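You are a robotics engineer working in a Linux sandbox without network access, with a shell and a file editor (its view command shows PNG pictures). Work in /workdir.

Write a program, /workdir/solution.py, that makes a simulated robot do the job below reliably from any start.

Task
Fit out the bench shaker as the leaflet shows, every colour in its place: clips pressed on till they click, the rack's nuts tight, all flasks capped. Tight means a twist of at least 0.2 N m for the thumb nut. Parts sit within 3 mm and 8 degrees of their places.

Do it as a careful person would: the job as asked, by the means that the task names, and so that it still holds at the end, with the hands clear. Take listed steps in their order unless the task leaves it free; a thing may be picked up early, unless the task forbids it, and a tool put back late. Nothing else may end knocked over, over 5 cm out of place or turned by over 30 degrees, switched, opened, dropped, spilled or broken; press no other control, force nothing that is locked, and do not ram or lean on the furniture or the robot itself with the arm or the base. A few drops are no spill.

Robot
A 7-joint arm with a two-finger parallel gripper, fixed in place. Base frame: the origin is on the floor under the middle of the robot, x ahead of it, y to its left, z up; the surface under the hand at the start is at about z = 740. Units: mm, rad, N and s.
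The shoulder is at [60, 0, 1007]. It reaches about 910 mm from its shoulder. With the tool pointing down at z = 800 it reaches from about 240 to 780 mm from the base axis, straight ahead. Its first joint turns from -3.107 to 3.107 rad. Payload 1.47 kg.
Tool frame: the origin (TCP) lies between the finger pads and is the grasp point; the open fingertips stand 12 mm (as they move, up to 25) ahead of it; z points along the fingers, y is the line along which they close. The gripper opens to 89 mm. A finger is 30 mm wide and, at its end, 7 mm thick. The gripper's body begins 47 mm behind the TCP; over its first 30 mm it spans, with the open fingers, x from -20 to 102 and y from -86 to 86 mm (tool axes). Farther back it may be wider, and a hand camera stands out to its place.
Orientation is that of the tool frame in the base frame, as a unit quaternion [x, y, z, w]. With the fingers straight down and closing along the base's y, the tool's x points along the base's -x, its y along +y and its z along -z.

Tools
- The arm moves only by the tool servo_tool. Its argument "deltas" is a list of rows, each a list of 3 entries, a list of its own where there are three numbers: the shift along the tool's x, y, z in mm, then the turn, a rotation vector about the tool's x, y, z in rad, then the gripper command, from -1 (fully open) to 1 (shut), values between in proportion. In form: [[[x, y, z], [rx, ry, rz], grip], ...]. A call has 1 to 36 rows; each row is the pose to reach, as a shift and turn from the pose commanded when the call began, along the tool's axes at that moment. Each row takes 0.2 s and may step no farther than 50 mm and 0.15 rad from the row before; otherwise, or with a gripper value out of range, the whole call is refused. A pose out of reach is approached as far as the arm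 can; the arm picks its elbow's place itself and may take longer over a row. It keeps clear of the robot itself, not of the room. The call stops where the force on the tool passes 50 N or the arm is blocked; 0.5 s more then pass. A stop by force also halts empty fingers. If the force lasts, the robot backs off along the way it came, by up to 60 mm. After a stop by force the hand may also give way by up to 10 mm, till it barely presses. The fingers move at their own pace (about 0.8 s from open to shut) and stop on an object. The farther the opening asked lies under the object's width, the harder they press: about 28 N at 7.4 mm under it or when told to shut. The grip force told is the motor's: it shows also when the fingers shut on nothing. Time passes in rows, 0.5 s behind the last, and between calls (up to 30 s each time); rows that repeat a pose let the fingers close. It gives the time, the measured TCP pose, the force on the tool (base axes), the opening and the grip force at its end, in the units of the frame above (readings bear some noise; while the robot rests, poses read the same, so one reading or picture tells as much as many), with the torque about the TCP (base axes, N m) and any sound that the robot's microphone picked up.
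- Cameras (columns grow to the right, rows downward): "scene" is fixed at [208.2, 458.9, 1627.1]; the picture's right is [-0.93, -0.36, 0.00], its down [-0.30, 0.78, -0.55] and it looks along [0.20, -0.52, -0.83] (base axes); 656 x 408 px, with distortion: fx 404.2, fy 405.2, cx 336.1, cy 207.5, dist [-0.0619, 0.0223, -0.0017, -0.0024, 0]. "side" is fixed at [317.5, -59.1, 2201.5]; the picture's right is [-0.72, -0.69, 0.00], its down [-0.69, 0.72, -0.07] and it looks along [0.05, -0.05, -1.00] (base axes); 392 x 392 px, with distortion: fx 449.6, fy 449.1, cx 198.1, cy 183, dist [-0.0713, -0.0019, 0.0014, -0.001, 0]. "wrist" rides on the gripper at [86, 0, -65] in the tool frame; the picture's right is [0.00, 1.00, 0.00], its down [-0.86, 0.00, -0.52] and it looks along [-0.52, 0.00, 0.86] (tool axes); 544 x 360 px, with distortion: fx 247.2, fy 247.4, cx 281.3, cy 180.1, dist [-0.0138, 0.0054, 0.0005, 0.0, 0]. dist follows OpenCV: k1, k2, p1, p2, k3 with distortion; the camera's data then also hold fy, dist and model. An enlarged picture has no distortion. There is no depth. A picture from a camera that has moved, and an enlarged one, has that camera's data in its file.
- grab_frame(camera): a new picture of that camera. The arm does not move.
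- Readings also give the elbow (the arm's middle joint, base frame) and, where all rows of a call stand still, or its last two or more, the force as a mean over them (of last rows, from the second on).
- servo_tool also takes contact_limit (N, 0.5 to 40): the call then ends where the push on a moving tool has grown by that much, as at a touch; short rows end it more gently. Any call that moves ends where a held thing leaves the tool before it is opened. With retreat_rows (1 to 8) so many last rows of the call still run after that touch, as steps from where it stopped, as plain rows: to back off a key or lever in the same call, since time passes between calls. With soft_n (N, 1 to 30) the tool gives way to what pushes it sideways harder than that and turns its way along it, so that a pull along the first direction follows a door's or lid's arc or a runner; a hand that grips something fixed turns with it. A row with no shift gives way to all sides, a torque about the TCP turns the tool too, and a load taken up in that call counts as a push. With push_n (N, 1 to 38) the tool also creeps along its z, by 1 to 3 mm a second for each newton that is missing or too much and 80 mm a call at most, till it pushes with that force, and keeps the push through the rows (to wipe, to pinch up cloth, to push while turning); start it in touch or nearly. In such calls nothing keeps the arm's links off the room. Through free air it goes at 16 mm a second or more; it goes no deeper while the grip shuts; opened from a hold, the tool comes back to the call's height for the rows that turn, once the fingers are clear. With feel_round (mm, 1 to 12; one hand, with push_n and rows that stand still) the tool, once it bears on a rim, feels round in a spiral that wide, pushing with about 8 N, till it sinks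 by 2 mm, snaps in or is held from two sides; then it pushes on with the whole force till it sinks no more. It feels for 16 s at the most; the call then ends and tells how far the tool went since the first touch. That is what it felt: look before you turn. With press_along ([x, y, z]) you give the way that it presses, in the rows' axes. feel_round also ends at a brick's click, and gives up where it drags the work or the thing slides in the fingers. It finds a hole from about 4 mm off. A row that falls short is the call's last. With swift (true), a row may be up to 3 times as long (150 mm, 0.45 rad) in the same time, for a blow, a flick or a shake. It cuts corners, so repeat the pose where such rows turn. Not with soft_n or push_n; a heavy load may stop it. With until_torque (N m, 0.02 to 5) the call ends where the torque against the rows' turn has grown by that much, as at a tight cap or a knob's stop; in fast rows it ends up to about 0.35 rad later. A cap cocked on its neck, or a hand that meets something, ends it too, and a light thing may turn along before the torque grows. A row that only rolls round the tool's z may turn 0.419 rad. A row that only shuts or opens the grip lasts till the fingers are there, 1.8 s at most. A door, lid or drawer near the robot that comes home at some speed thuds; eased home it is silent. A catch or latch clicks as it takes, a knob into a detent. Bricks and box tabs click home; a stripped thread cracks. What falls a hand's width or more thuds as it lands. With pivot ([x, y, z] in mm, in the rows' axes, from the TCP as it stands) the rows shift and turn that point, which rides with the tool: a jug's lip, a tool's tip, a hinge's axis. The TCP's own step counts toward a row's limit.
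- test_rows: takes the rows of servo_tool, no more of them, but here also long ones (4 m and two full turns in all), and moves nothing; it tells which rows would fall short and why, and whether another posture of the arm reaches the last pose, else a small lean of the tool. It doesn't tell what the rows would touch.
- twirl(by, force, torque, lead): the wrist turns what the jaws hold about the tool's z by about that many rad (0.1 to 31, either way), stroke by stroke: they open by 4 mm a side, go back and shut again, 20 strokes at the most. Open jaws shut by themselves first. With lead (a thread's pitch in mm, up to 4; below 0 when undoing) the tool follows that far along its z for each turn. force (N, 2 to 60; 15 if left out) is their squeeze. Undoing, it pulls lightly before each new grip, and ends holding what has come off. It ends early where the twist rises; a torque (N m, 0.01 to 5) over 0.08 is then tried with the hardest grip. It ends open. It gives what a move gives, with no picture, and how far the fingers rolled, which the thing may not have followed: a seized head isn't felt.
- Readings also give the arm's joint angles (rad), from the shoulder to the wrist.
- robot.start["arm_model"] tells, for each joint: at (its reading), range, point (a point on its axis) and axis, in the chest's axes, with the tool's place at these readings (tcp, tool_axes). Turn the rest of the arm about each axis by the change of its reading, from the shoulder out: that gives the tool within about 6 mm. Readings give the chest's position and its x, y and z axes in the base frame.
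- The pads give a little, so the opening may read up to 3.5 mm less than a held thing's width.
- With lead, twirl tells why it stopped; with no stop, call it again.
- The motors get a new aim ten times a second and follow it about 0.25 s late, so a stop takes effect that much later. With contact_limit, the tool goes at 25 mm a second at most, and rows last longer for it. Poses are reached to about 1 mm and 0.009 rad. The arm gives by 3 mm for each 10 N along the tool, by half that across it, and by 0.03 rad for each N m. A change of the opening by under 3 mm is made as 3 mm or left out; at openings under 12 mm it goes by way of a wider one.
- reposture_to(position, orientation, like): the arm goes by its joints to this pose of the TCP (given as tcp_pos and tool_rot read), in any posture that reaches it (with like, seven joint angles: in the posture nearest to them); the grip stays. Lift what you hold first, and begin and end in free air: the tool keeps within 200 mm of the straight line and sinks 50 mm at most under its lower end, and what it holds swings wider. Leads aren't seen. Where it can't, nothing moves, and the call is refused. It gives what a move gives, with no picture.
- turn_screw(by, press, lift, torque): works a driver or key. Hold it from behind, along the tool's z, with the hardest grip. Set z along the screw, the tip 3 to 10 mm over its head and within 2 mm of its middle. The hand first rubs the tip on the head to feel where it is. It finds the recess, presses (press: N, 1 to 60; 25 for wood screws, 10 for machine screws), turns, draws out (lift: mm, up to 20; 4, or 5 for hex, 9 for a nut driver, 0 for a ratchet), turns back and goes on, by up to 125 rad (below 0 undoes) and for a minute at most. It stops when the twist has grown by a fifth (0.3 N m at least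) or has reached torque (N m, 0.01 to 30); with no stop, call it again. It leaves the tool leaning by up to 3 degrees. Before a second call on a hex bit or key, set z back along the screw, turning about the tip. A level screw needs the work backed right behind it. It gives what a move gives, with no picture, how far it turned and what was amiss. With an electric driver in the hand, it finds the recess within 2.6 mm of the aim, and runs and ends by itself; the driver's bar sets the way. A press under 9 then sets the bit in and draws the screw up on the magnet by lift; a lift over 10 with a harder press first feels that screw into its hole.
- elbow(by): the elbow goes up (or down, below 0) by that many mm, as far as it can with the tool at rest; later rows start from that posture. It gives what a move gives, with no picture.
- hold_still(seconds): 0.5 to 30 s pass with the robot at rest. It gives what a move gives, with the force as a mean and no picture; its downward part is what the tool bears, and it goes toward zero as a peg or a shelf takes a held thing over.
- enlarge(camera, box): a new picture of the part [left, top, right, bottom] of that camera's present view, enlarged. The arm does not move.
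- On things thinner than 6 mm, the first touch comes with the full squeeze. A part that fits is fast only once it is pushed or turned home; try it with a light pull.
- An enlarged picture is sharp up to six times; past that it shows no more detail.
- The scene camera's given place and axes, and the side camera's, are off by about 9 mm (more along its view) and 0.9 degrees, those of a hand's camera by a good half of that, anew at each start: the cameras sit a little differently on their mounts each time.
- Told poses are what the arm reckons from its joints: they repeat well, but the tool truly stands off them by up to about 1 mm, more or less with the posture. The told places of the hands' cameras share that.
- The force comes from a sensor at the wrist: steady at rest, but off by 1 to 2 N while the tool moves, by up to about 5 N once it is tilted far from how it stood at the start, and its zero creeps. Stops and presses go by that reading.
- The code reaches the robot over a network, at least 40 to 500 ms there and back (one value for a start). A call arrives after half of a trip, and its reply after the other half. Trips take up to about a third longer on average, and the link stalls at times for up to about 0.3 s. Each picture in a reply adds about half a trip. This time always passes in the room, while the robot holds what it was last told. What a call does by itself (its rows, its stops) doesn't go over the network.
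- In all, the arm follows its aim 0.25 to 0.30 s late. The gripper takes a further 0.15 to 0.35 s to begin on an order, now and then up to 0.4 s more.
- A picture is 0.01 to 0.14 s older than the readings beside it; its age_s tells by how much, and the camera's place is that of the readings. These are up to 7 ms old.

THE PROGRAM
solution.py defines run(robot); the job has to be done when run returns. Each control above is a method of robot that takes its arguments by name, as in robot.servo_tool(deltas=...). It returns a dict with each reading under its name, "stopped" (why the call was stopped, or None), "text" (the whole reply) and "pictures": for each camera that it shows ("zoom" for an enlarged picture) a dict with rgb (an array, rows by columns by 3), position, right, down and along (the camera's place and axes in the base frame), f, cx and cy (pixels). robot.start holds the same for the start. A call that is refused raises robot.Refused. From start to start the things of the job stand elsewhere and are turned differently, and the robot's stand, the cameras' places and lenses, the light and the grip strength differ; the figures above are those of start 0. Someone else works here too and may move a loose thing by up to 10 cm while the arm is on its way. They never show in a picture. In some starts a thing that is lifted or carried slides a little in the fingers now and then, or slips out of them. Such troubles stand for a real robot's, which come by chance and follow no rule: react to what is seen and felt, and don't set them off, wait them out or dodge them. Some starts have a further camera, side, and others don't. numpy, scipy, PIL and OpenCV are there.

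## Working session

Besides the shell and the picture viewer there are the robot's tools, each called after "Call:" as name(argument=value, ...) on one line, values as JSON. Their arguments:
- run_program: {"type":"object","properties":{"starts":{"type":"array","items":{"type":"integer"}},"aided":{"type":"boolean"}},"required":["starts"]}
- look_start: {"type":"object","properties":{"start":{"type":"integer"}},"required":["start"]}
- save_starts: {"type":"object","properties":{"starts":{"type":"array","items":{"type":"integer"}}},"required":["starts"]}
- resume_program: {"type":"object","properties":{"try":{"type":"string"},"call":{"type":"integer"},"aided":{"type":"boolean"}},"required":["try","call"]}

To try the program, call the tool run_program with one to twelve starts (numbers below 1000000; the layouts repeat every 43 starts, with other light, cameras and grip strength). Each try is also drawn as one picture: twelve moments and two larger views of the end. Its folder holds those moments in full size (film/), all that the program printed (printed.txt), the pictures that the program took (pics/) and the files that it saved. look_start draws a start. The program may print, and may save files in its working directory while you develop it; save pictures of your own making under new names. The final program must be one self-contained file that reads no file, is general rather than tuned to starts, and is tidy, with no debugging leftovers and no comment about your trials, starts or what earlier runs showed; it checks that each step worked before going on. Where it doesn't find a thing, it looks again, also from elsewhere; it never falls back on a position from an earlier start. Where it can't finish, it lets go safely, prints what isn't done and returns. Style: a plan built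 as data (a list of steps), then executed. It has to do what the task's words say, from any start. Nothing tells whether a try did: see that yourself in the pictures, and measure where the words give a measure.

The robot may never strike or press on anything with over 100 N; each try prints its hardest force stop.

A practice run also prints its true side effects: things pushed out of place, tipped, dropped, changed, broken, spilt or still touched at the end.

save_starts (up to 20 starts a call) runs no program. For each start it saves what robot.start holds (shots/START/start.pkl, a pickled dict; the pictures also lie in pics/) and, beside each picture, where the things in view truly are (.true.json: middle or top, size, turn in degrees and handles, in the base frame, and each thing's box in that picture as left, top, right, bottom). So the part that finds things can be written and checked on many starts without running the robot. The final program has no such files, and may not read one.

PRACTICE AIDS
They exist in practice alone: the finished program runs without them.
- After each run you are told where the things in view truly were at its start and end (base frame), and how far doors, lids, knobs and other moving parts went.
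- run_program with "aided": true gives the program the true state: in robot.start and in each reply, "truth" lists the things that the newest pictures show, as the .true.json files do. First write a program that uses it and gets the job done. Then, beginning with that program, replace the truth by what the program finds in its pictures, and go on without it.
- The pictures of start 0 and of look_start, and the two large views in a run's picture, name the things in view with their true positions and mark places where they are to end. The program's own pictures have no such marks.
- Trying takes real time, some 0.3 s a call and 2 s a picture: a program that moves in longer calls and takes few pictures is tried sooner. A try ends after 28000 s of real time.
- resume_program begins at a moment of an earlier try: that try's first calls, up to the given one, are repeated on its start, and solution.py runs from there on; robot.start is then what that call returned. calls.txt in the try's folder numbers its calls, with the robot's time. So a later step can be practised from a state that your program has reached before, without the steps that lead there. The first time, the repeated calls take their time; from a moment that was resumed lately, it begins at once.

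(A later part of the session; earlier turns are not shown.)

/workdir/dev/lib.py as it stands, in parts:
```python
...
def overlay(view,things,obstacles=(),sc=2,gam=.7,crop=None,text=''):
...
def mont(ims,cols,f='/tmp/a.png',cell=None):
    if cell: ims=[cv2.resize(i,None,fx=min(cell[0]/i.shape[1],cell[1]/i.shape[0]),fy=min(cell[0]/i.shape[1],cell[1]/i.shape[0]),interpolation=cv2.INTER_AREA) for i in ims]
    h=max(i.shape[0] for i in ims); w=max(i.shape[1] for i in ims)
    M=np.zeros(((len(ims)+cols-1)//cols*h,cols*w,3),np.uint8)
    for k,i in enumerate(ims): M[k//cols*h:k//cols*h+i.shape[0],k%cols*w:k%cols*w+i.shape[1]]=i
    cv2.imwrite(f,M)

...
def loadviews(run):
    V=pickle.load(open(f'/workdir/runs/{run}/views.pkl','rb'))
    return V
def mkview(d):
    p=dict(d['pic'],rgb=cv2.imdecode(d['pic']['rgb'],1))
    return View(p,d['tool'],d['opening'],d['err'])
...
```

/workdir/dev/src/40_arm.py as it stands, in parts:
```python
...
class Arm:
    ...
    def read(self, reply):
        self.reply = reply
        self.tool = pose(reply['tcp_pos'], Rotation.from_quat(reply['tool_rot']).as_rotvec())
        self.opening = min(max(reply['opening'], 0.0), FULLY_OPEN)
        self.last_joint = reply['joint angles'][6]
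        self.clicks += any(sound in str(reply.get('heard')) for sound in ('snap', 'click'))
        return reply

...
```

```bash
cd /workdir; sed -n '/v41\] load clip/,+14p' runs/013_start42/log.txt | sed 's/array//g'| cut -c1-200;  sed -n '/v94\] load pink/,+8p' runs/013_start6/log.txt | sed 's/array//g'| cut -c1-200; sed -n '/v63\] hover clip/,+5p' runs/013_start15/log.txt | cut -c1-200;  sed -n '/v75\] hover clip/,+5p' runs/013_start30/log.txt | cut -c1-200; cat > /tmp/d2.py <<'E'
exec(open('/workdir/dev/lib.py').read())
ims=[]
for s,idx in ((42,(122,123,124)),(30,(41,42,43)),(34,(31,32,33)),(34,(18,19,55))):
    V=loadviews(f'013_start{s}')
    ims+=[overlay(mkview(V[i]),[],sc=1.25,text=f'{s} v{i}') for i in idx]
mont(ims,3)
E
python3 /tmp/d2.py
```

```text
[619 #125 v41] load clip q 0.17 0.63 (([ 1.1,  0.2, -0.1]), ([ 0. , -0.5, -0. ])) (([ 0.3,  0. , -5.9]), ([ 0.1,  0. , -0.1]))
[619 #126 v42] shaker q 0.8 moved [-0.45  0.56  0.03] -0.01
[623 #128 v43] load clip q 0.68 0.68 (([-0. ,  0. ,  0.1]), ([ 0.1,  0.1, -0.2])) (([-0. ,  0. ,  0.1]), ([ 0.1,  0.1, -0.2]))
[623 #129 v44] shaker q 0.71 moved [-0.43  0.26  0.05] 0.03
[623 #129 v44] off [ 0.24 -0.69 13.69]
[628 #131 v44]     servo_tool {'contact_limit': 10} stopped in row 11: the force on the tool changed by as much   [468.3, 117.1, 844.7] F [-0.5, -0.2, 1.3] op 59.7 []
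[628 #131 v44] down [ 0.49 -0.46  0.11] [ 0.1  -0.12 -0.32] [-0.5, -0.2, 1.3] [0.01, 0.07, 0.02]
[632 #134 v45] placed clip q 0.71 off [ 0.37 -0.1  -0.02] 
[632 #134 v45] ===== press the clip
[637 #137 v46] over clip lean 0 q 0.69 off [-0.33 -0.26  0.17]
[641 #139 v46]     servo_tool {'contact_limit': 4} stopped in row 5: the force on the tool changed by as much a  [468.4, 117.1, 848.6] F [0.0, -0.3, 1.0] op 13.3 []
[641 #139 v46] touch [0.19 0.47 0.55]
[645 #140 v46]     servo_tool {'push_n': 38, 'soft_n': 4}  snap [468.4, 116.0, 847.1] F [-3.7, -2.7, 38.8] op 9.2 []
[645 #140 v46] pressed [ 0.19 -0.63 -0.95] [-3.7, -2.7, 38.8]
[646 #141 v46]     servo_tool {'push_n': 1, 'soft_n': 2} stopped in row 3: the held thing left the tool; the commande  [468.3, 116.0, 847.3] F [-0.3, -0.2, 2.4] op 13.3 []
[905 #295 v94] load pink tube q 0.49 0.55 (([-0.1, -0.2, -0.1]), ([ 0.2, -0.3,  0. ])) (([-2.2, -0.2,  1.6]), ([0.2, 6.8, 0. ]))
[905 #296 v95] shaker q 0.75 moved [-0.06 -0.24  0.11] 0.26
[908 #298 v96] load pink tube q 0.53 0.52 (([-0.,  0., -0.]), ([ 0. , -0.3,  0. ])) (([-0. ,  0. , -0.1]), ([ 0. , -0.5,  0. ]))
[908 #299 v97] shaker q 0.71 moved [ 0.08  0.17 -0.  ] -0.03
[908 #299 v97] off [-0.69  0.93 34.02]
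[915 #301 v97]     servo_tool {'contact_limit': 8} stopped in row 22: the force on the tool changed by as much   [594.1, 413.2, 923.1] F [0.3, 0.1, 0.4] op 18.5 []
[915 #301 v97] down [-0.14 -0.7  -0.57] [-0.1  -0.01  0.17] [0.3, 0.1, 0.4] [-0.03, 0.06, 0.01]
[918 #304 v98] placed pink tube q 0.77 off [ 0.85 -1.73  0.14] true-est [0.4, -0.4, -1.0] tilt 0
[918 #304 v98] ===== mount the black tube
[795 #199 v63] hover clip q 0.11 off [0. 0. 0.] 
[820 #208 v66] spot [('clip', 0.7, [457.0, -467.0, 745.0])]
[820 #208 v66] grasp clip lean,along (0, 0) cost 1.1 twist 143.0
[827 #210 v67] hover clip q 0.8 off [-0.04  1.26 -0.25] 
[833 #213 v68] low clip q 0.8 off [ 0.04  0.3  -0.02] tool off [ 0.33 -0.1  -0.2 ]
[836 #214 v68] grip 59.5 27.9 [0.1, -0.6, 0.2]
[895 #238 v75] hover clip q 0.1 off [0. 0. 0.] 
[900 #240 v76] spot [('clip', 0.63, [757.0, 44.0, 745.0])]
[949 #258 v82] spot []
[1012 #279 v90] spot []
[1012 #279 v90] grasp clip lean,along (5, 0) cost 4.4 twist 132.0
[1024 #282 v91] hover clip q 0.83 off [ 0.09  1.4  -0.39] 
```

View /tmp/a.png

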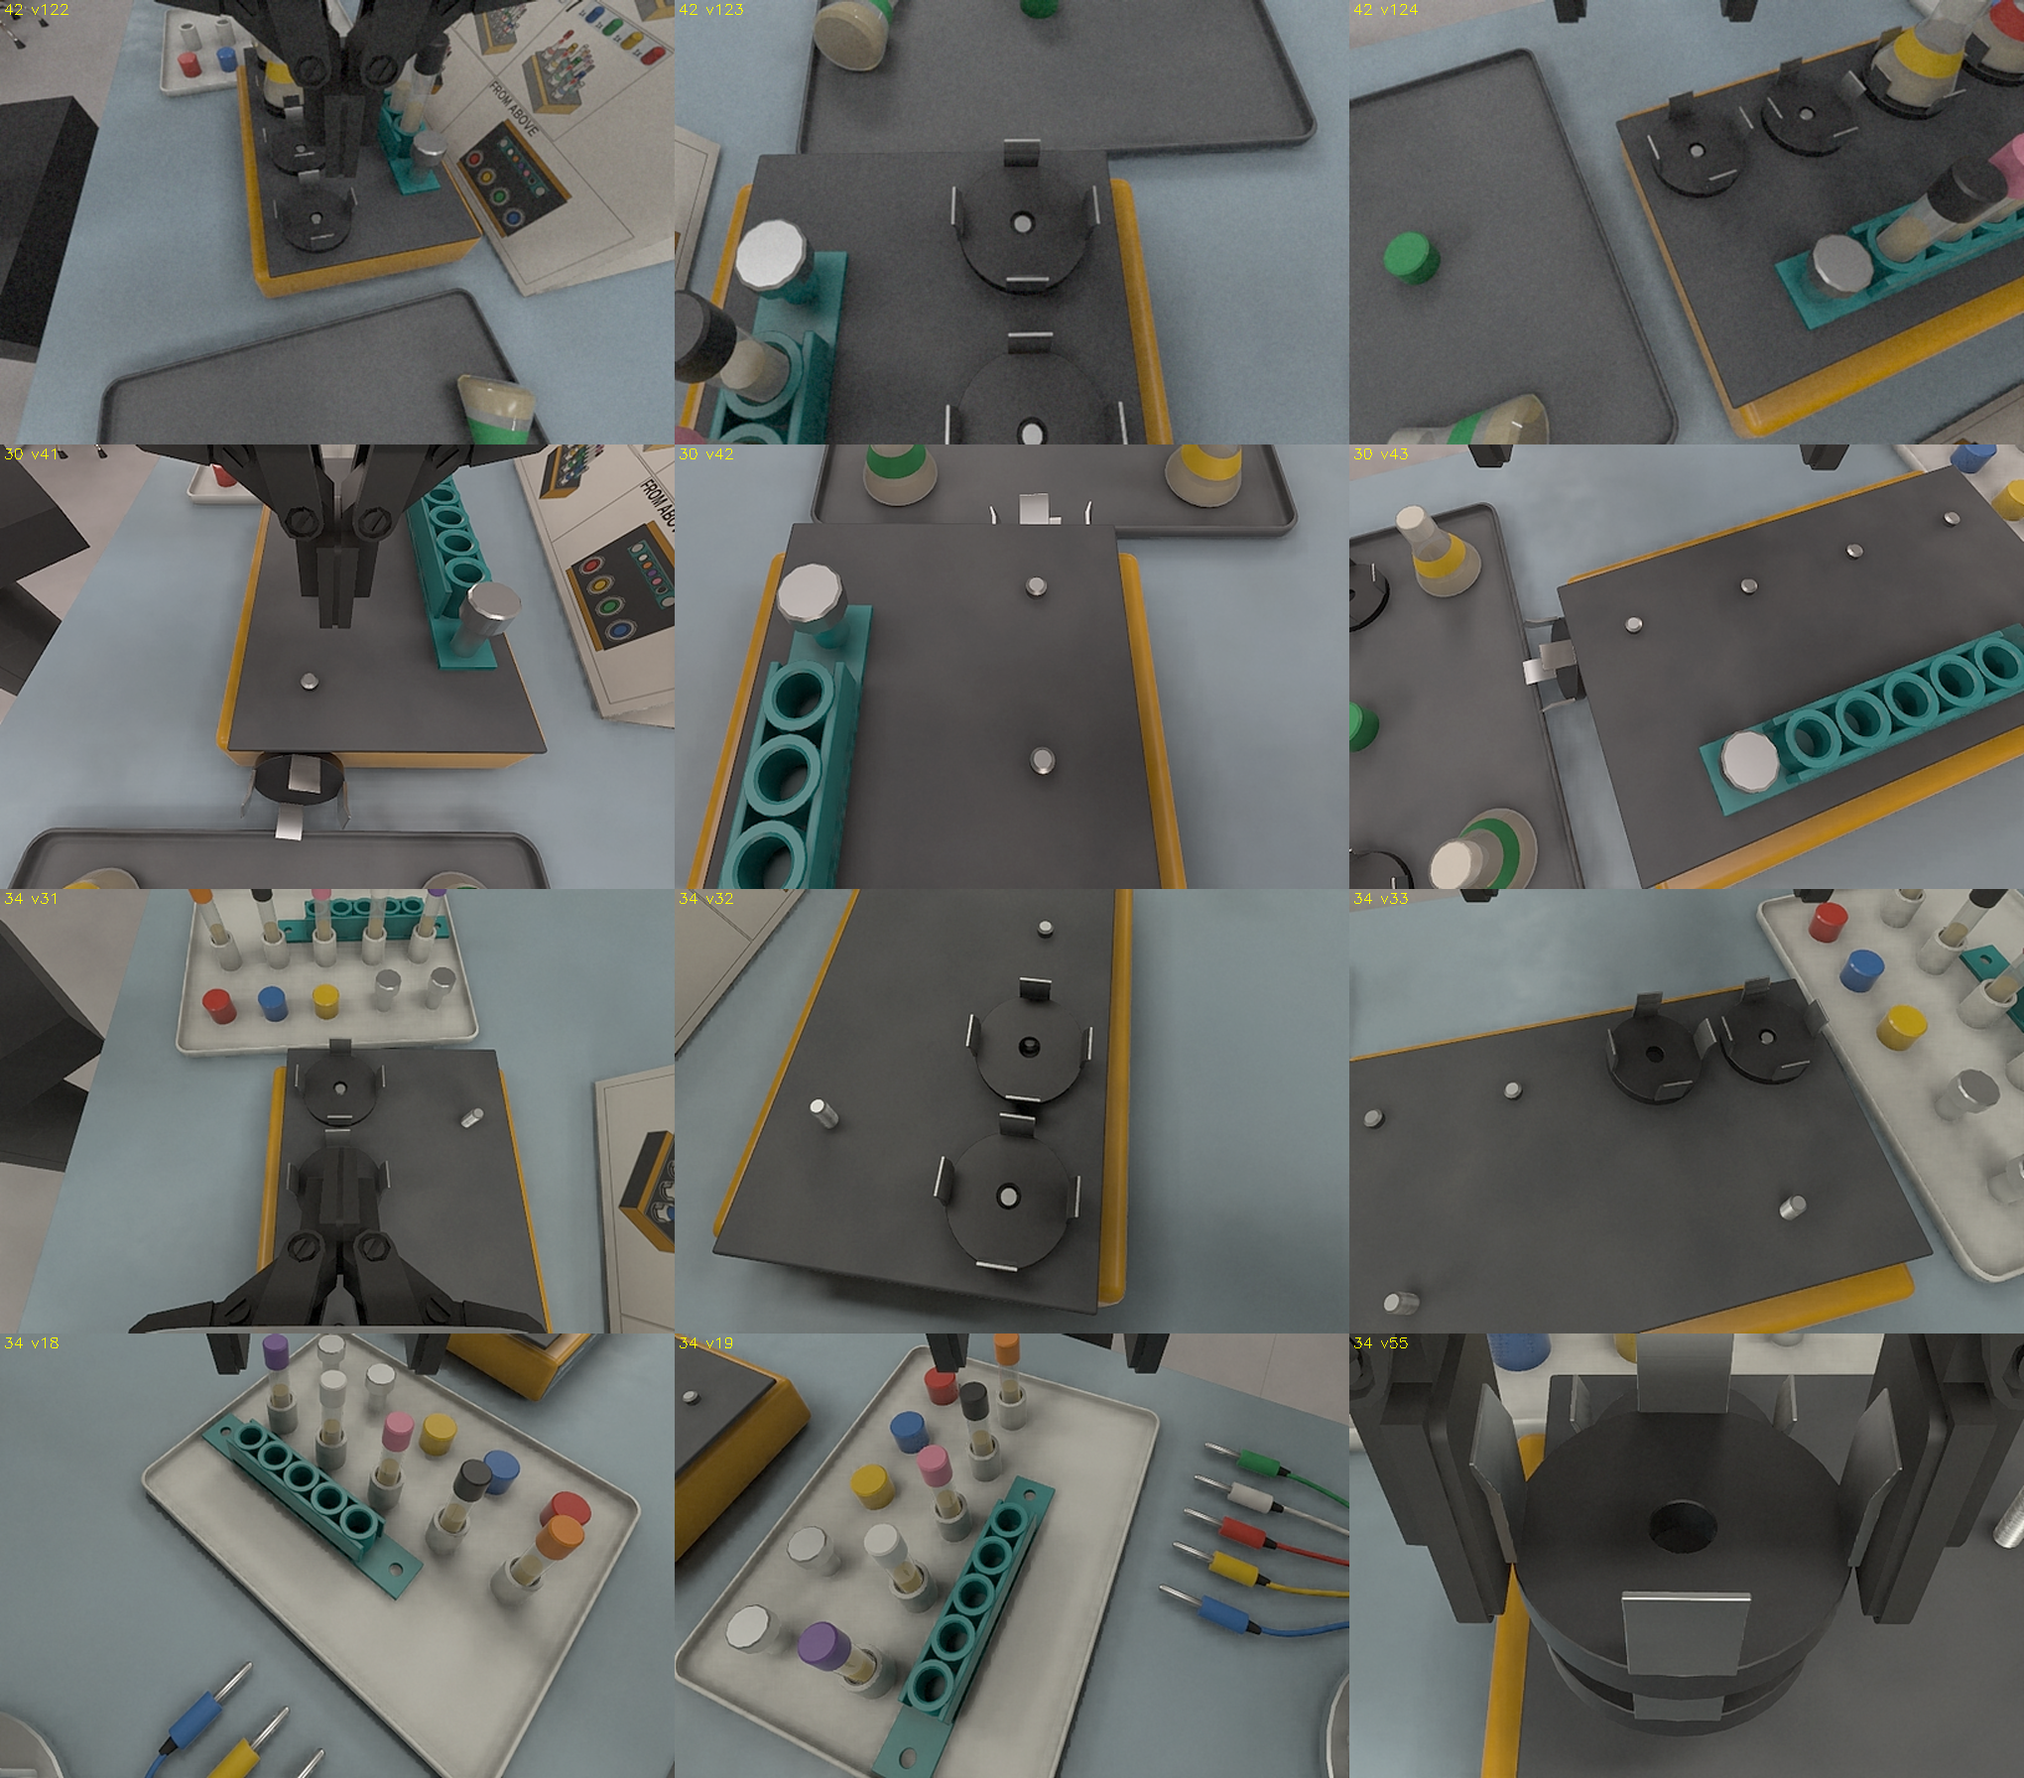

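```bash
cd /workdir; cut -c1-900 runs/010_start10/printed.txt | head -8; python3 - <<'E'
import pickle,numpy as np
d=pickle.load(open('/workdir/shots/18/start.pkl','rb'))
for k,v in d['arm_model'].items(): print(k,v)
E
tail -4 runs/013_start18/calls.txt; grep -h "ended\|end; cpu" runs/013*/log.txt; ls -l --time-style=full-iso runs/013*/log.txt | cut -c30-; ls runs/013_start18/film
```

```text
{'stopped': None, 'text': 'would fall short: row 2, 3 (row 2: the arm is stretched; short by 263.0 mm and 0.0 rad; another posture of the arm reaches the last pose)', 'would fall short': 'row 2, 3 (row 2: the arm is stretched; short by 263.0 mm and 0.0 rad; another posture of the arm reaches the last pose)', 'truth': [{'name': 'shaker tube rack', 'centre': [444.0, 177.0, 760.0], 'size': [212.0, 34.0, 33.0], 'yaw': 1.0, 'tilt': 0, 'foot_top_z': [744.0, 777.0]}, {'name': 'white culture tube', 'centre': [502.0, 106.0, 794.0], 'size': [19.0, 19.0, 100.0], 'yaw': -89.0, 'tilt': 0, 'foot_top_z': [744.0, 844.0]}, {'name': 'orange culture tube', 'centre': [334.0, 102.0, 794.0], 'size': [19.0, 19.0, 100.0], 'yaw': -89.0, 'tilt': 0, 'foot_top_z': [744.0, 844.0]}, {'name': 'purple culture tube', 'centre': [558.0, 108.0, 794.0], 'size': [19.0, 19.0, 100.0], 'yaw': -89.0, 'tilt': 0, 'foot_top_z': [74
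{'stopped': None, 'text': 'every row is in reach', 'every row is in reach': '', 'truth': [{'name': 'shaker tube rack', 'centre': [444.0, 177.0, 760.0], 'size': [212.0, 34.0, 33.0], 'yaw': 1.0, 'tilt': 0, 'foot_top_z': [744.0, 777.0]}, {'name': 'white culture tube', 'centre': [502.0, 106.0, 794.0], 'size': [19.0, 19.0, 100.0], 'yaw': -89.0, 'tilt': 0, 'foot_top_z': [744.0, 844.0]}, {'name': 'orange culture tube', 'centre': [334.0, 102.0, 794.0], 'size': [19.0, 19.0, 100.0], 'yaw': -89.0, 'tilt': 0, 'foot_top_z': [744.0, 844.0]}, {'name': 'purple culture tube', 'centre': [558.0, 108.0, 794.0], 'size': [19.0, 19.0, 100.0], 'yaw': -89.0, 'tilt': 0, 'foot_top_z': [744.0, 844.0]}, {'name': 'pink culture tube', 'centre': [446.0, 105.0, 794.0], 'size': [19.0, 19.0, 100.0], 'yaw': -89.0, 'tilt': 0, 'foot_top_z': [744.0, 844.0]}, {'name': 'black culture tube', 'centre': [390.0, 104.0, 794.0], 'siz
at [1.42384, -0.05253, 0.01885, 1.69437, 0.00087, 1.49994, -1.69855]
range [[-3.05433, 3.05433], [-2.02458, 2.05949], [-3.05433, 3.05433], [-0.05236, 3.15905], [-3.05433, 3.05433], [-1.65806, 3.10669], [-3.05433, 3.05433]]
point [[60.0, 0.0, 0.0], [60.0, 0.0, 0.0], [57.7, -15.2, 292.6], [64.4, 36.8, 295.4], [108.8, 381.1, 348.3], [108.8, 381.1, 348.3], [118.5, 456.4, 251.3]]
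axis [[0.0, 0.0, 1.0], [-0.9892, 0.1464, 0.0], [-0.0077, -0.052, 0.9986], [-0.9918, 0.1279, -0.001], [0.1276, 0.9893, -0.071], [-0.9918, 0.1279, -0.0002], [0.0002, -0.0002, -1.0]]
slides [False, False, False, False, False, False, False]
tcp [118.5, 456.4, 101.5]
tool_axes [[-1.0, 0.0004, -0.0002], [0.0004, 1.0, -0.0002], [0.0002, -0.0002, -1.0]]
33 100.2 s servo_tool
34 100.3 s enlarge
35 106.0 s servo_tool
36 107.6 s servo_tool
[1460 #506 v172] end; cpu 58 views 173
[1742 #614 v206] end; cpu 68 views 207
[108 #36 v13] end; cpu 12 views 14
[1340 #503 v167] end; cpu 48 views 168
[1171 #478 v161] end; cpu 47 views 162
[1857 #644 v217] end; cpu 86 views 218
[397 #174 v58] end; cpu 44 views 59
[1574 #577 v195] end; cpu 61 views 196
[1280 #519 v175] end; cpu 50 views 176
[1226 #478 v161] end; cpu 47 views 162
0 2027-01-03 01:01:28.338425166 +0000 runs/013_start10/log.txt
7 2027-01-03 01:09:34.906445689 +0000 runs/013_start15/log.txt
6 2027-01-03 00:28:48.346342497 +0000 runs/013_start18/log.txt
4 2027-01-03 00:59:12.050419418 +0000 runs/013_start26/log.txt
1 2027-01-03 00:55:40.598410499 +0000 runs/013_start3/log.txt
0 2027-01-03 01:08:11.418442167 +0000 runs/013_start30/log.txt
1 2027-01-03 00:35:13.513405640 +0000 runs/013_start34/log.txt
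4 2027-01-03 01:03:23.802430036 +0000 runs/013_start42/log.txt
9 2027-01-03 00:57:25.182414910 +0000 runs/013_start5/log.txt
0 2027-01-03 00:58:30.298417657 +0000 runs/013_start6/log.txt
00_0s.png
01_5s.png
02_24s.png
03_29s.png
04_39s.png
05_62s.png
06_68s.png
07_81s.png
08_86s.png
09_92s.png
10_106s.png
11_108s.png
```

View /workdir/runs/013_start18/film.png

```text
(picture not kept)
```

```bash
cd /workdir; wc -l dev/src/*.py dev/*.py; cat dev/build.sh; cat dev/src/10_geometry.py dev/src/20_shapes.py
```

```text
  140 dev/src/10_geometry.py
  142 dev/src/20_shapes.py
  320 dev/src/30_vision.py
  114 dev/src/40_arm.py
  244 dev/src/50_bench.py
  273 dev/src/60_job.py
   20 dev/src/90_run.py
   70 dev/base0.py
   47 dev/debug.py
   40 dev/dims.py
   26 dev/ex1.py
   19 dev/ex2.py
   25 dev/ex3.py
   39 dev/ex4.py
   50 dev/ex5.py
   33 dev/fit0.py
   17 dev/g2.py
   36 dev/geo.py
   65 dev/lib.py
  152 dev/old_shapes.py
   14 dev/showshots.py
 1886 total
#!/bin/bash
cd /workdir; cat dev/src/*.py > solution.py
[ "$1" = final ] || cat dev/debug.py $1 >> solution.py
python3 -m py_compile solution.py && wc -l solution.py
"""Fits out the bench shaker as its leaflet shows.

The hand camera finds the shaker, reads the leaflet and locates every part by
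fitting edge models to its pictures.  The job is then built as a list of steps
and executed; each step looks before it grips, looks again before it puts down,
and checks its result.  Units are mm, rad, N and s; poses are 4 x 4 matrices.
"""
import itertools
from dataclasses import dataclass, field
from functools import lru_cache

import cv2
import numpy as np
from scipy.ndimage import gaussian_filter1d, maximum_filter
from scipy.optimize import least_squares, linear_sum_assignment
from scipy.spatial.transform import Rotation

deg = np.radians
inv = np.linalg.inv
norm = np.linalg.norm


class Trouble(Exception):
    """A step has not worked."""


# ------------------------------------------------------------------ geometry

def pose(at=(0, 0, 0), turn=(0, 0, 0)):
    matrix = np.eye(4)
    matrix[:3, :3] = Rotation.from_rotvec(turn).as_matrix()
    matrix[:3, 3] = at
    return matrix


def shift(x=0.0, y=0.0, z=0.0):
    return pose((x, y, z))


def spin(angle):
    return pose(turn=(0, 0, angle))


def carry(frame, points):
    return np.asarray(points, float) @ frame[:3, :3].T + frame[:3, 3]


def turn_of(frame):
    return Rotation.from_matrix(frame[:3, :3]).as_rotvec()


def yaw_of(frame):
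    """The heading of a frame, read from its y axis so that a lean about it does not matter."""
    return np.arctan2(-frame[0, 1], frame[1, 1])


def tilt_of(frame):
    return np.arccos(np.clip(frame[2, 2], -1, 1))


def heading(angle):
    return np.array([np.cos(angle), np.sin(angle), 0.0])


def wrapped(angle, period=2 * np.pi):
    return (angle + period / 2) % period - period / 2


def block(x, y, z):
    """A box from its three ranges, as centre, half sizes and a flag for 'round'."""
    spans = np.array([x, y, z], float)
    return [*spans.mean(1), *np.ptp(spans, axis=1) / 2, 0]


def drum(radius, z, x=0.0, y=0.0):
    """A cylinder along z, in the same form as a block."""
    return [x, y, np.mean(z), radius, radius, np.ptp(z) / 2, 1]


class Solids:
    """Blocks and drums placed in the room, for clearance and for lines of sight."""

    def __init__(self, placed):
        pairs = [(frame, solid) for frame, solids in placed for solid in solids]
        self.axes = np.array([frame[:3, :3] for frame, _ in pairs])
        self.centre = np.array([carry(frame, solid[:3]) for frame, solid in pairs])
        self.half = np.array([solid[3:6] for _, solid in pairs])
        self.round = np.array([bool(solid[6]) for _, solid in pairs])
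        self.extent = np.einsum('nij,nj->ni', np.abs(self.axes), self.half)

    def local(self, points, which=slice(None)):
        """The points in the frame of each solid: solids by points by 3."""
        return (points - self.centre[which, None]) @ self.axes[which]

    def distance(self, points, enough=30.0):
        """The least distance from the points to the solids, up to `enough`; below 0 inside."""
        reach = self.extent + enough
        near = ((self.centre + reach > points.min(0)) & (self.centre - reach < points.max(0))).all(1)
        if not near.any():
            return enough
        local = self.local(points, near)
        x, y, z = np.moveaxis(np.abs(local) - self.half[near, None], -1, 0)
        side = np.where(self.round[near, None], np.hypot(local[..., 0], local[..., 1]) - self.half[near, :1],
                        corner_distance(x, y))
        return min(corner_distance(side, z).min(), enough)

    def hide(self, points, eye):
        """Which of the points the solids hide from the eye."""
        start = self.local(points)
        step = self.local(eye[None]) - start + 1e-9
        half = np.maximum(self.half - 0.3, 0.05)[:, None]
        cuts = np.stack([(-half - start) / step, (half - start) / step])
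        enter, leave = cuts.min(0).max(-1), cuts.max(0).min(-1)
        speed = (step[..., :2] ** 2).sum(-1)
        middle = -(start[..., :2] * step[..., :2]).sum(-1) / speed
        spread = middle ** 2 - ((start[..., :2] ** 2).sum(-1) - half[..., 0] ** 2) / speed
        spread = np.where(self.round[:, None], np.sqrt(spread.clip(0)), np.inf)
        enter, leave = np.maximum(enter, middle - spread), np.minimum(leave, middle + spread)
        return (np.maximum(enter, 0) < np.minimum(leave, 1)).any(0)


def corner_distance(a, b):
    """The signed distance to a solid that ends at two faces, from those to the faces."""
    return np.hypot(a.clip(0), b.clip(0)) + np.maximum(a, b).clip(None, 0)


def skin(solids):
    """Points all over the faces of solids."""
    points = []
    for *centre, half_x, half_y, half_z, is_round in solids:
        half = np.array([half_x, half_y, half_z])
        step = 8 if half.max() < 35 else 16
        unit = np.stack(np.meshgrid(*[np.linspace(-1, 1, int(2 * h / step) + 2) for h in half]), -1).reshape(-1, 3)
        unit = unit[np.abs(unit).max(1) == 1]
        if is_round:
            unit[:, :2] /= norm(unit[:, :2], axis=1, keepdims=True).clip(1)
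        points.append(centre + unit * half)
    return np.concatenate(points)


# ------------------------------------------------------------------ shapes
# An edge is cut into pieces of five points each.  A part's frame stands in the
# middle of its foot, z up; the shaker's lies in the middle of the platform's
# top, x to the back and y to the left.

def piece_steps(pieces):
    return (np.arange(pieces * 5) + 0.5).reshape(pieces, 5, 1) / (pieces * 5)


def rim(radius, z, x=0.0, y=0.0):
    angle = 2 * np.pi * piece_steps(int(np.clip(radius * 1.6, 8, 28)))
    return np.concatenate([x + radius * np.cos(angle), y + radius * np.sin(angle), z + 0 * angle], axis=-1)


def line(start, end, piece=6.0):
    start, end = np.array(start, float), np.array(end, float)
    return start + (end - start) * piece_steps(max(int(norm(end - start) / piece), 1))


def outline(half_x, half_y, z):
    corners = [(half_x, half_y, z), (-half_x, half_y, z), (-half_x, -half_y, z), (half_x, -half_y, z)]
    return [line(corners[k - 1], corners[k], 8.0) for k in range(4)]


@dataclass(eq=False)
class Shape:
    name: str
    solids: list                    # what the hand must keep clear of, and what blocks the view
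    marks: list                     # edges that stay where they are from wherever one looks
    walls: list = ()                # round walls (radius, z, radius, z, x, y), whose outlines show
    plates: list = ()               # plates (half length, half width, z, z), whose outlines show
    paint: np.ndarray = None        # points that bear the thing's colour
    period: float = 0.0             # the least turn that leaves it unchanged; 0 if it is round

    def edges(self, eye):
        """All edges, with the outlines of the walls as seen from the eye (given in this frame)."""
        found = list(self.marks)
        for half_x, half_y, low, high in self.plates:
            facing = (eye[0] > half_x, eye[1] > half_y, eye[0] < -half_x, eye[1] < -half_y)
            found += [outline(half_x, half_y, low if facing[k] else high)[k] for k in range(4)]
        for r0, z0, r1, z1, x, y in self.walls:
            away = eye[:2] - (x, y)
            cosine = (r0 + (r1 - r0) / (z1 - z0) * (eye[2] - z0)) / max(norm(away), 1e-6)
            if abs(cosine) < 0.9:
                for side in (-1, 1):
                    out = heading(np.arctan2(away[1], away[0]) + side * np.arccos(cosine))
                    found.append(line(out * r0 + (x, y, z0), out * r1 + (x, y, z1), 4.0))
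        return np.concatenate(found)

    @property
    def corners(self):
        """The corners of the box round it."""
        solids = np.array(self.solids)
        low, high = (solids[:, :3] - solids[:, 3:6]).min(0), (solids[:, :3] + solids[:, 3:6]).max(0)
        return np.array(list(itertools.product(*zip(low, high))))


SNAP_STUDS = [(-42.0, y) for y in (117.0, 39.0, -39.0, -117.0)]
THREADED_STUDS = [(52.0, y) for y in (93.0, -93.0)]
SOCKETS = [56.0, 28.0, 0.0, -28.0, -56.0]
TRAY_DEPTH = 70.0                   # of the trays' floors under the platform
QUARTERS = [spin(k * np.pi / 2) for k in range(4)]

SHAKER = Shape(
    'shaker',
    solids=[block((-85, 85), (-156, 156), (-3.4, 0)), block((-100, 100), (-140, 140), (-74, -20)),
            *[drum(5, (0, 5.8), x, y) for x, y in SNAP_STUDS], *[drum(4, (0, 21.7), x, y) for x, y in THREADED_STUDS]],
    marks=[*[rim(r, z, x, y) for x, y in SNAP_STUDS for r, z in ((5, 5.8), (3.5, 7.3))],
           *[rim(r, z, x, y) for x, y in THREADED_STUDS for r, z in ((4, 21.7), (3, 22.8))]],
    walls=[(4, 2, 4, 20, x, y) for x, y in THREADED_STUDS],
    plates=[(85, 156, -3.4, 0)],
    paint=rim(30, 0)[:, 0], period=2 * np.pi)
RACK = Shape(
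    'rack',
    solids=[block((-105.8, 105.8), (-16.9, 16.9), (0, 6.2)), block((-69, 69), (-15, 15), (0, 30)),
            *[drum(13.4, (0, 33), x) for x in SOCKETS]],
    marks=[*[rim(4.8, 6.2, x) for x in (-93, 93)], *[rim(r, 33, x) for x in SOCKETS for r in (13.4, 9.6)]],
    plates=[(105.8, 16.9, 0, 6.2)], period=np.pi)
NUT = Shape(
    'nut',
    solids=[drum(12.85, (29.3, 41.85)), drum(11.6, (30, 43)), drum(8, (0, 28))],
    marks=[rim(11.6, 43), rim(12.85, 41.85), rim(12.85, 29.3), rim(8, 0.3)],
    walls=[(12.85, 29, 12.85, 41, 0, 0), (8, 2, 8, 26, 0, 0)])
CLIP = Shape(
    'clip',
    solids=[drum(28.6, (0, 7.5)), *[block((side * 26.4, side * 27.6), (-8, 8), (0, 25)) for side in (-1, 1)],
            *[block((-8, 8), (side * 26.4, side * 27.6), (0, 25)) for side in (-1, 1)]],
    marks=[rim(28.6, 7.5), rim(5.6, 7.5), rim(28.6, 0),
           *[carry(quarter, line((r, -7.5, z), (r, 7.5, z), 3.0))
             for quarter in QUARTERS for r, z in ((28.95, 28.7), (30.1, 28.3))]],
    period=np.pi / 2)
TUBE = Shape(
    'tube',
    solids=[drum(9.5, (79, 98.7)), drum(8.3, (80, 100)), drum(7.9, (0, 80))],
    marks=[rim(8.3, 100), rim(9.5, 98.7), rim(9.5, 79)],
    walls=[(9.5, 77, 9.5, 98, 0, 0), (7.9, 36, 7.9, 74, 0, 0)],
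    paint=np.concatenate([rim(9.5, z)[:, 0] for z in (82, 88, 94)]))
FLASK = Shape(
    'flask',
    solids=[drum(25.5, (0, 6.5)), drum(22, (0, 17)), drum(19.65, (0, 27.2)), drum(14.5, (0, 42.9)), drum(9.53, (0, 80))],
    marks=[rim(9.53, 80), rim(9.53, 63.2), rim(14.5, 42.9), rim(19.65, 27.2), rim(25.5, 6.5)],
    walls=[(19.65, 27.2, 14.5, 42.9, 0, 0), (9.53, 68, 9.53, 79, 0, 0)],
    paint=rim(17.4, 35)[:, 0])
CAP = Shape(
    'cap',
    solids=[drum(14.2, (0, 23.4)), drum(12.72, (0, 25))],
    marks=[rim(12.72, 25), rim(14.2, 23.4), rim(14.2, 0)],
    walls=[(14.2, 1, 14.2, 23, 0, 0)],
    paint=np.concatenate([rim(14.5, z)[:, 0] for z in (10, 18)] + [rim(8, 25)[:, 0]]))

# The leaflet's drawing "from above" is the fitted-out platform at a smaller scale.
DRAWING_SCALE = 0.345
DRAWING = Shape(
    'leaflet', solids=[block((-47, 285), (-118, 320), (-60, 0))],
    marks=[DRAWING_SCALE * edge for edge in (
        *[line(piece[0, 0], piece[-1, -1], 20.0) for piece in outline(85, 156, 0)],
        *[rim(20, 0, x, y)[::2] for x, y in SNAP_STUDS], *[rim(12, 0, x, y)[::2] for x, y in THREADED_STUDS])])


def tip_ahead(opening):
    """How far the fingertips stand ahead of the TCP."""
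    return np.sqrt(55.0 ** 2 - (opening / 2 - 8.9) ** 2) - 30.0


def hand_solids(opening):
    """The hand in the tool frame: fingers, links, body, camera and wrist."""
    tip, inner = tip_ahead(opening), opening / 2
    fingers = []
    for side in (-1, 1):
        fingers += [block((-15, 15), (side * inner, side * (inner + 7)), (tip - 12, tip)),
                    block((-15, 15), (side * inner, side * (inner + 14)), (tip - 45, tip - 12)),
                    block((-16, 16), (side * inner, side * (inner + 32)), (tip - 62, tip - 42)),
                    block((-12, 12), (side * 20, side * (53 + 0.42 * opening)), (tip - 90, tip - 60))]
    return fingers + [block((-20, 65), (-50, 50), (-80, -47)), block((65, 102), (-30, 30), (-110, -47)),
                      block((-58, 60), (-55, 55), (-260, -77))]


@lru_cache(maxsize=None)
def hand_skin(opening):
    return skin(hand_solids(opening))
```

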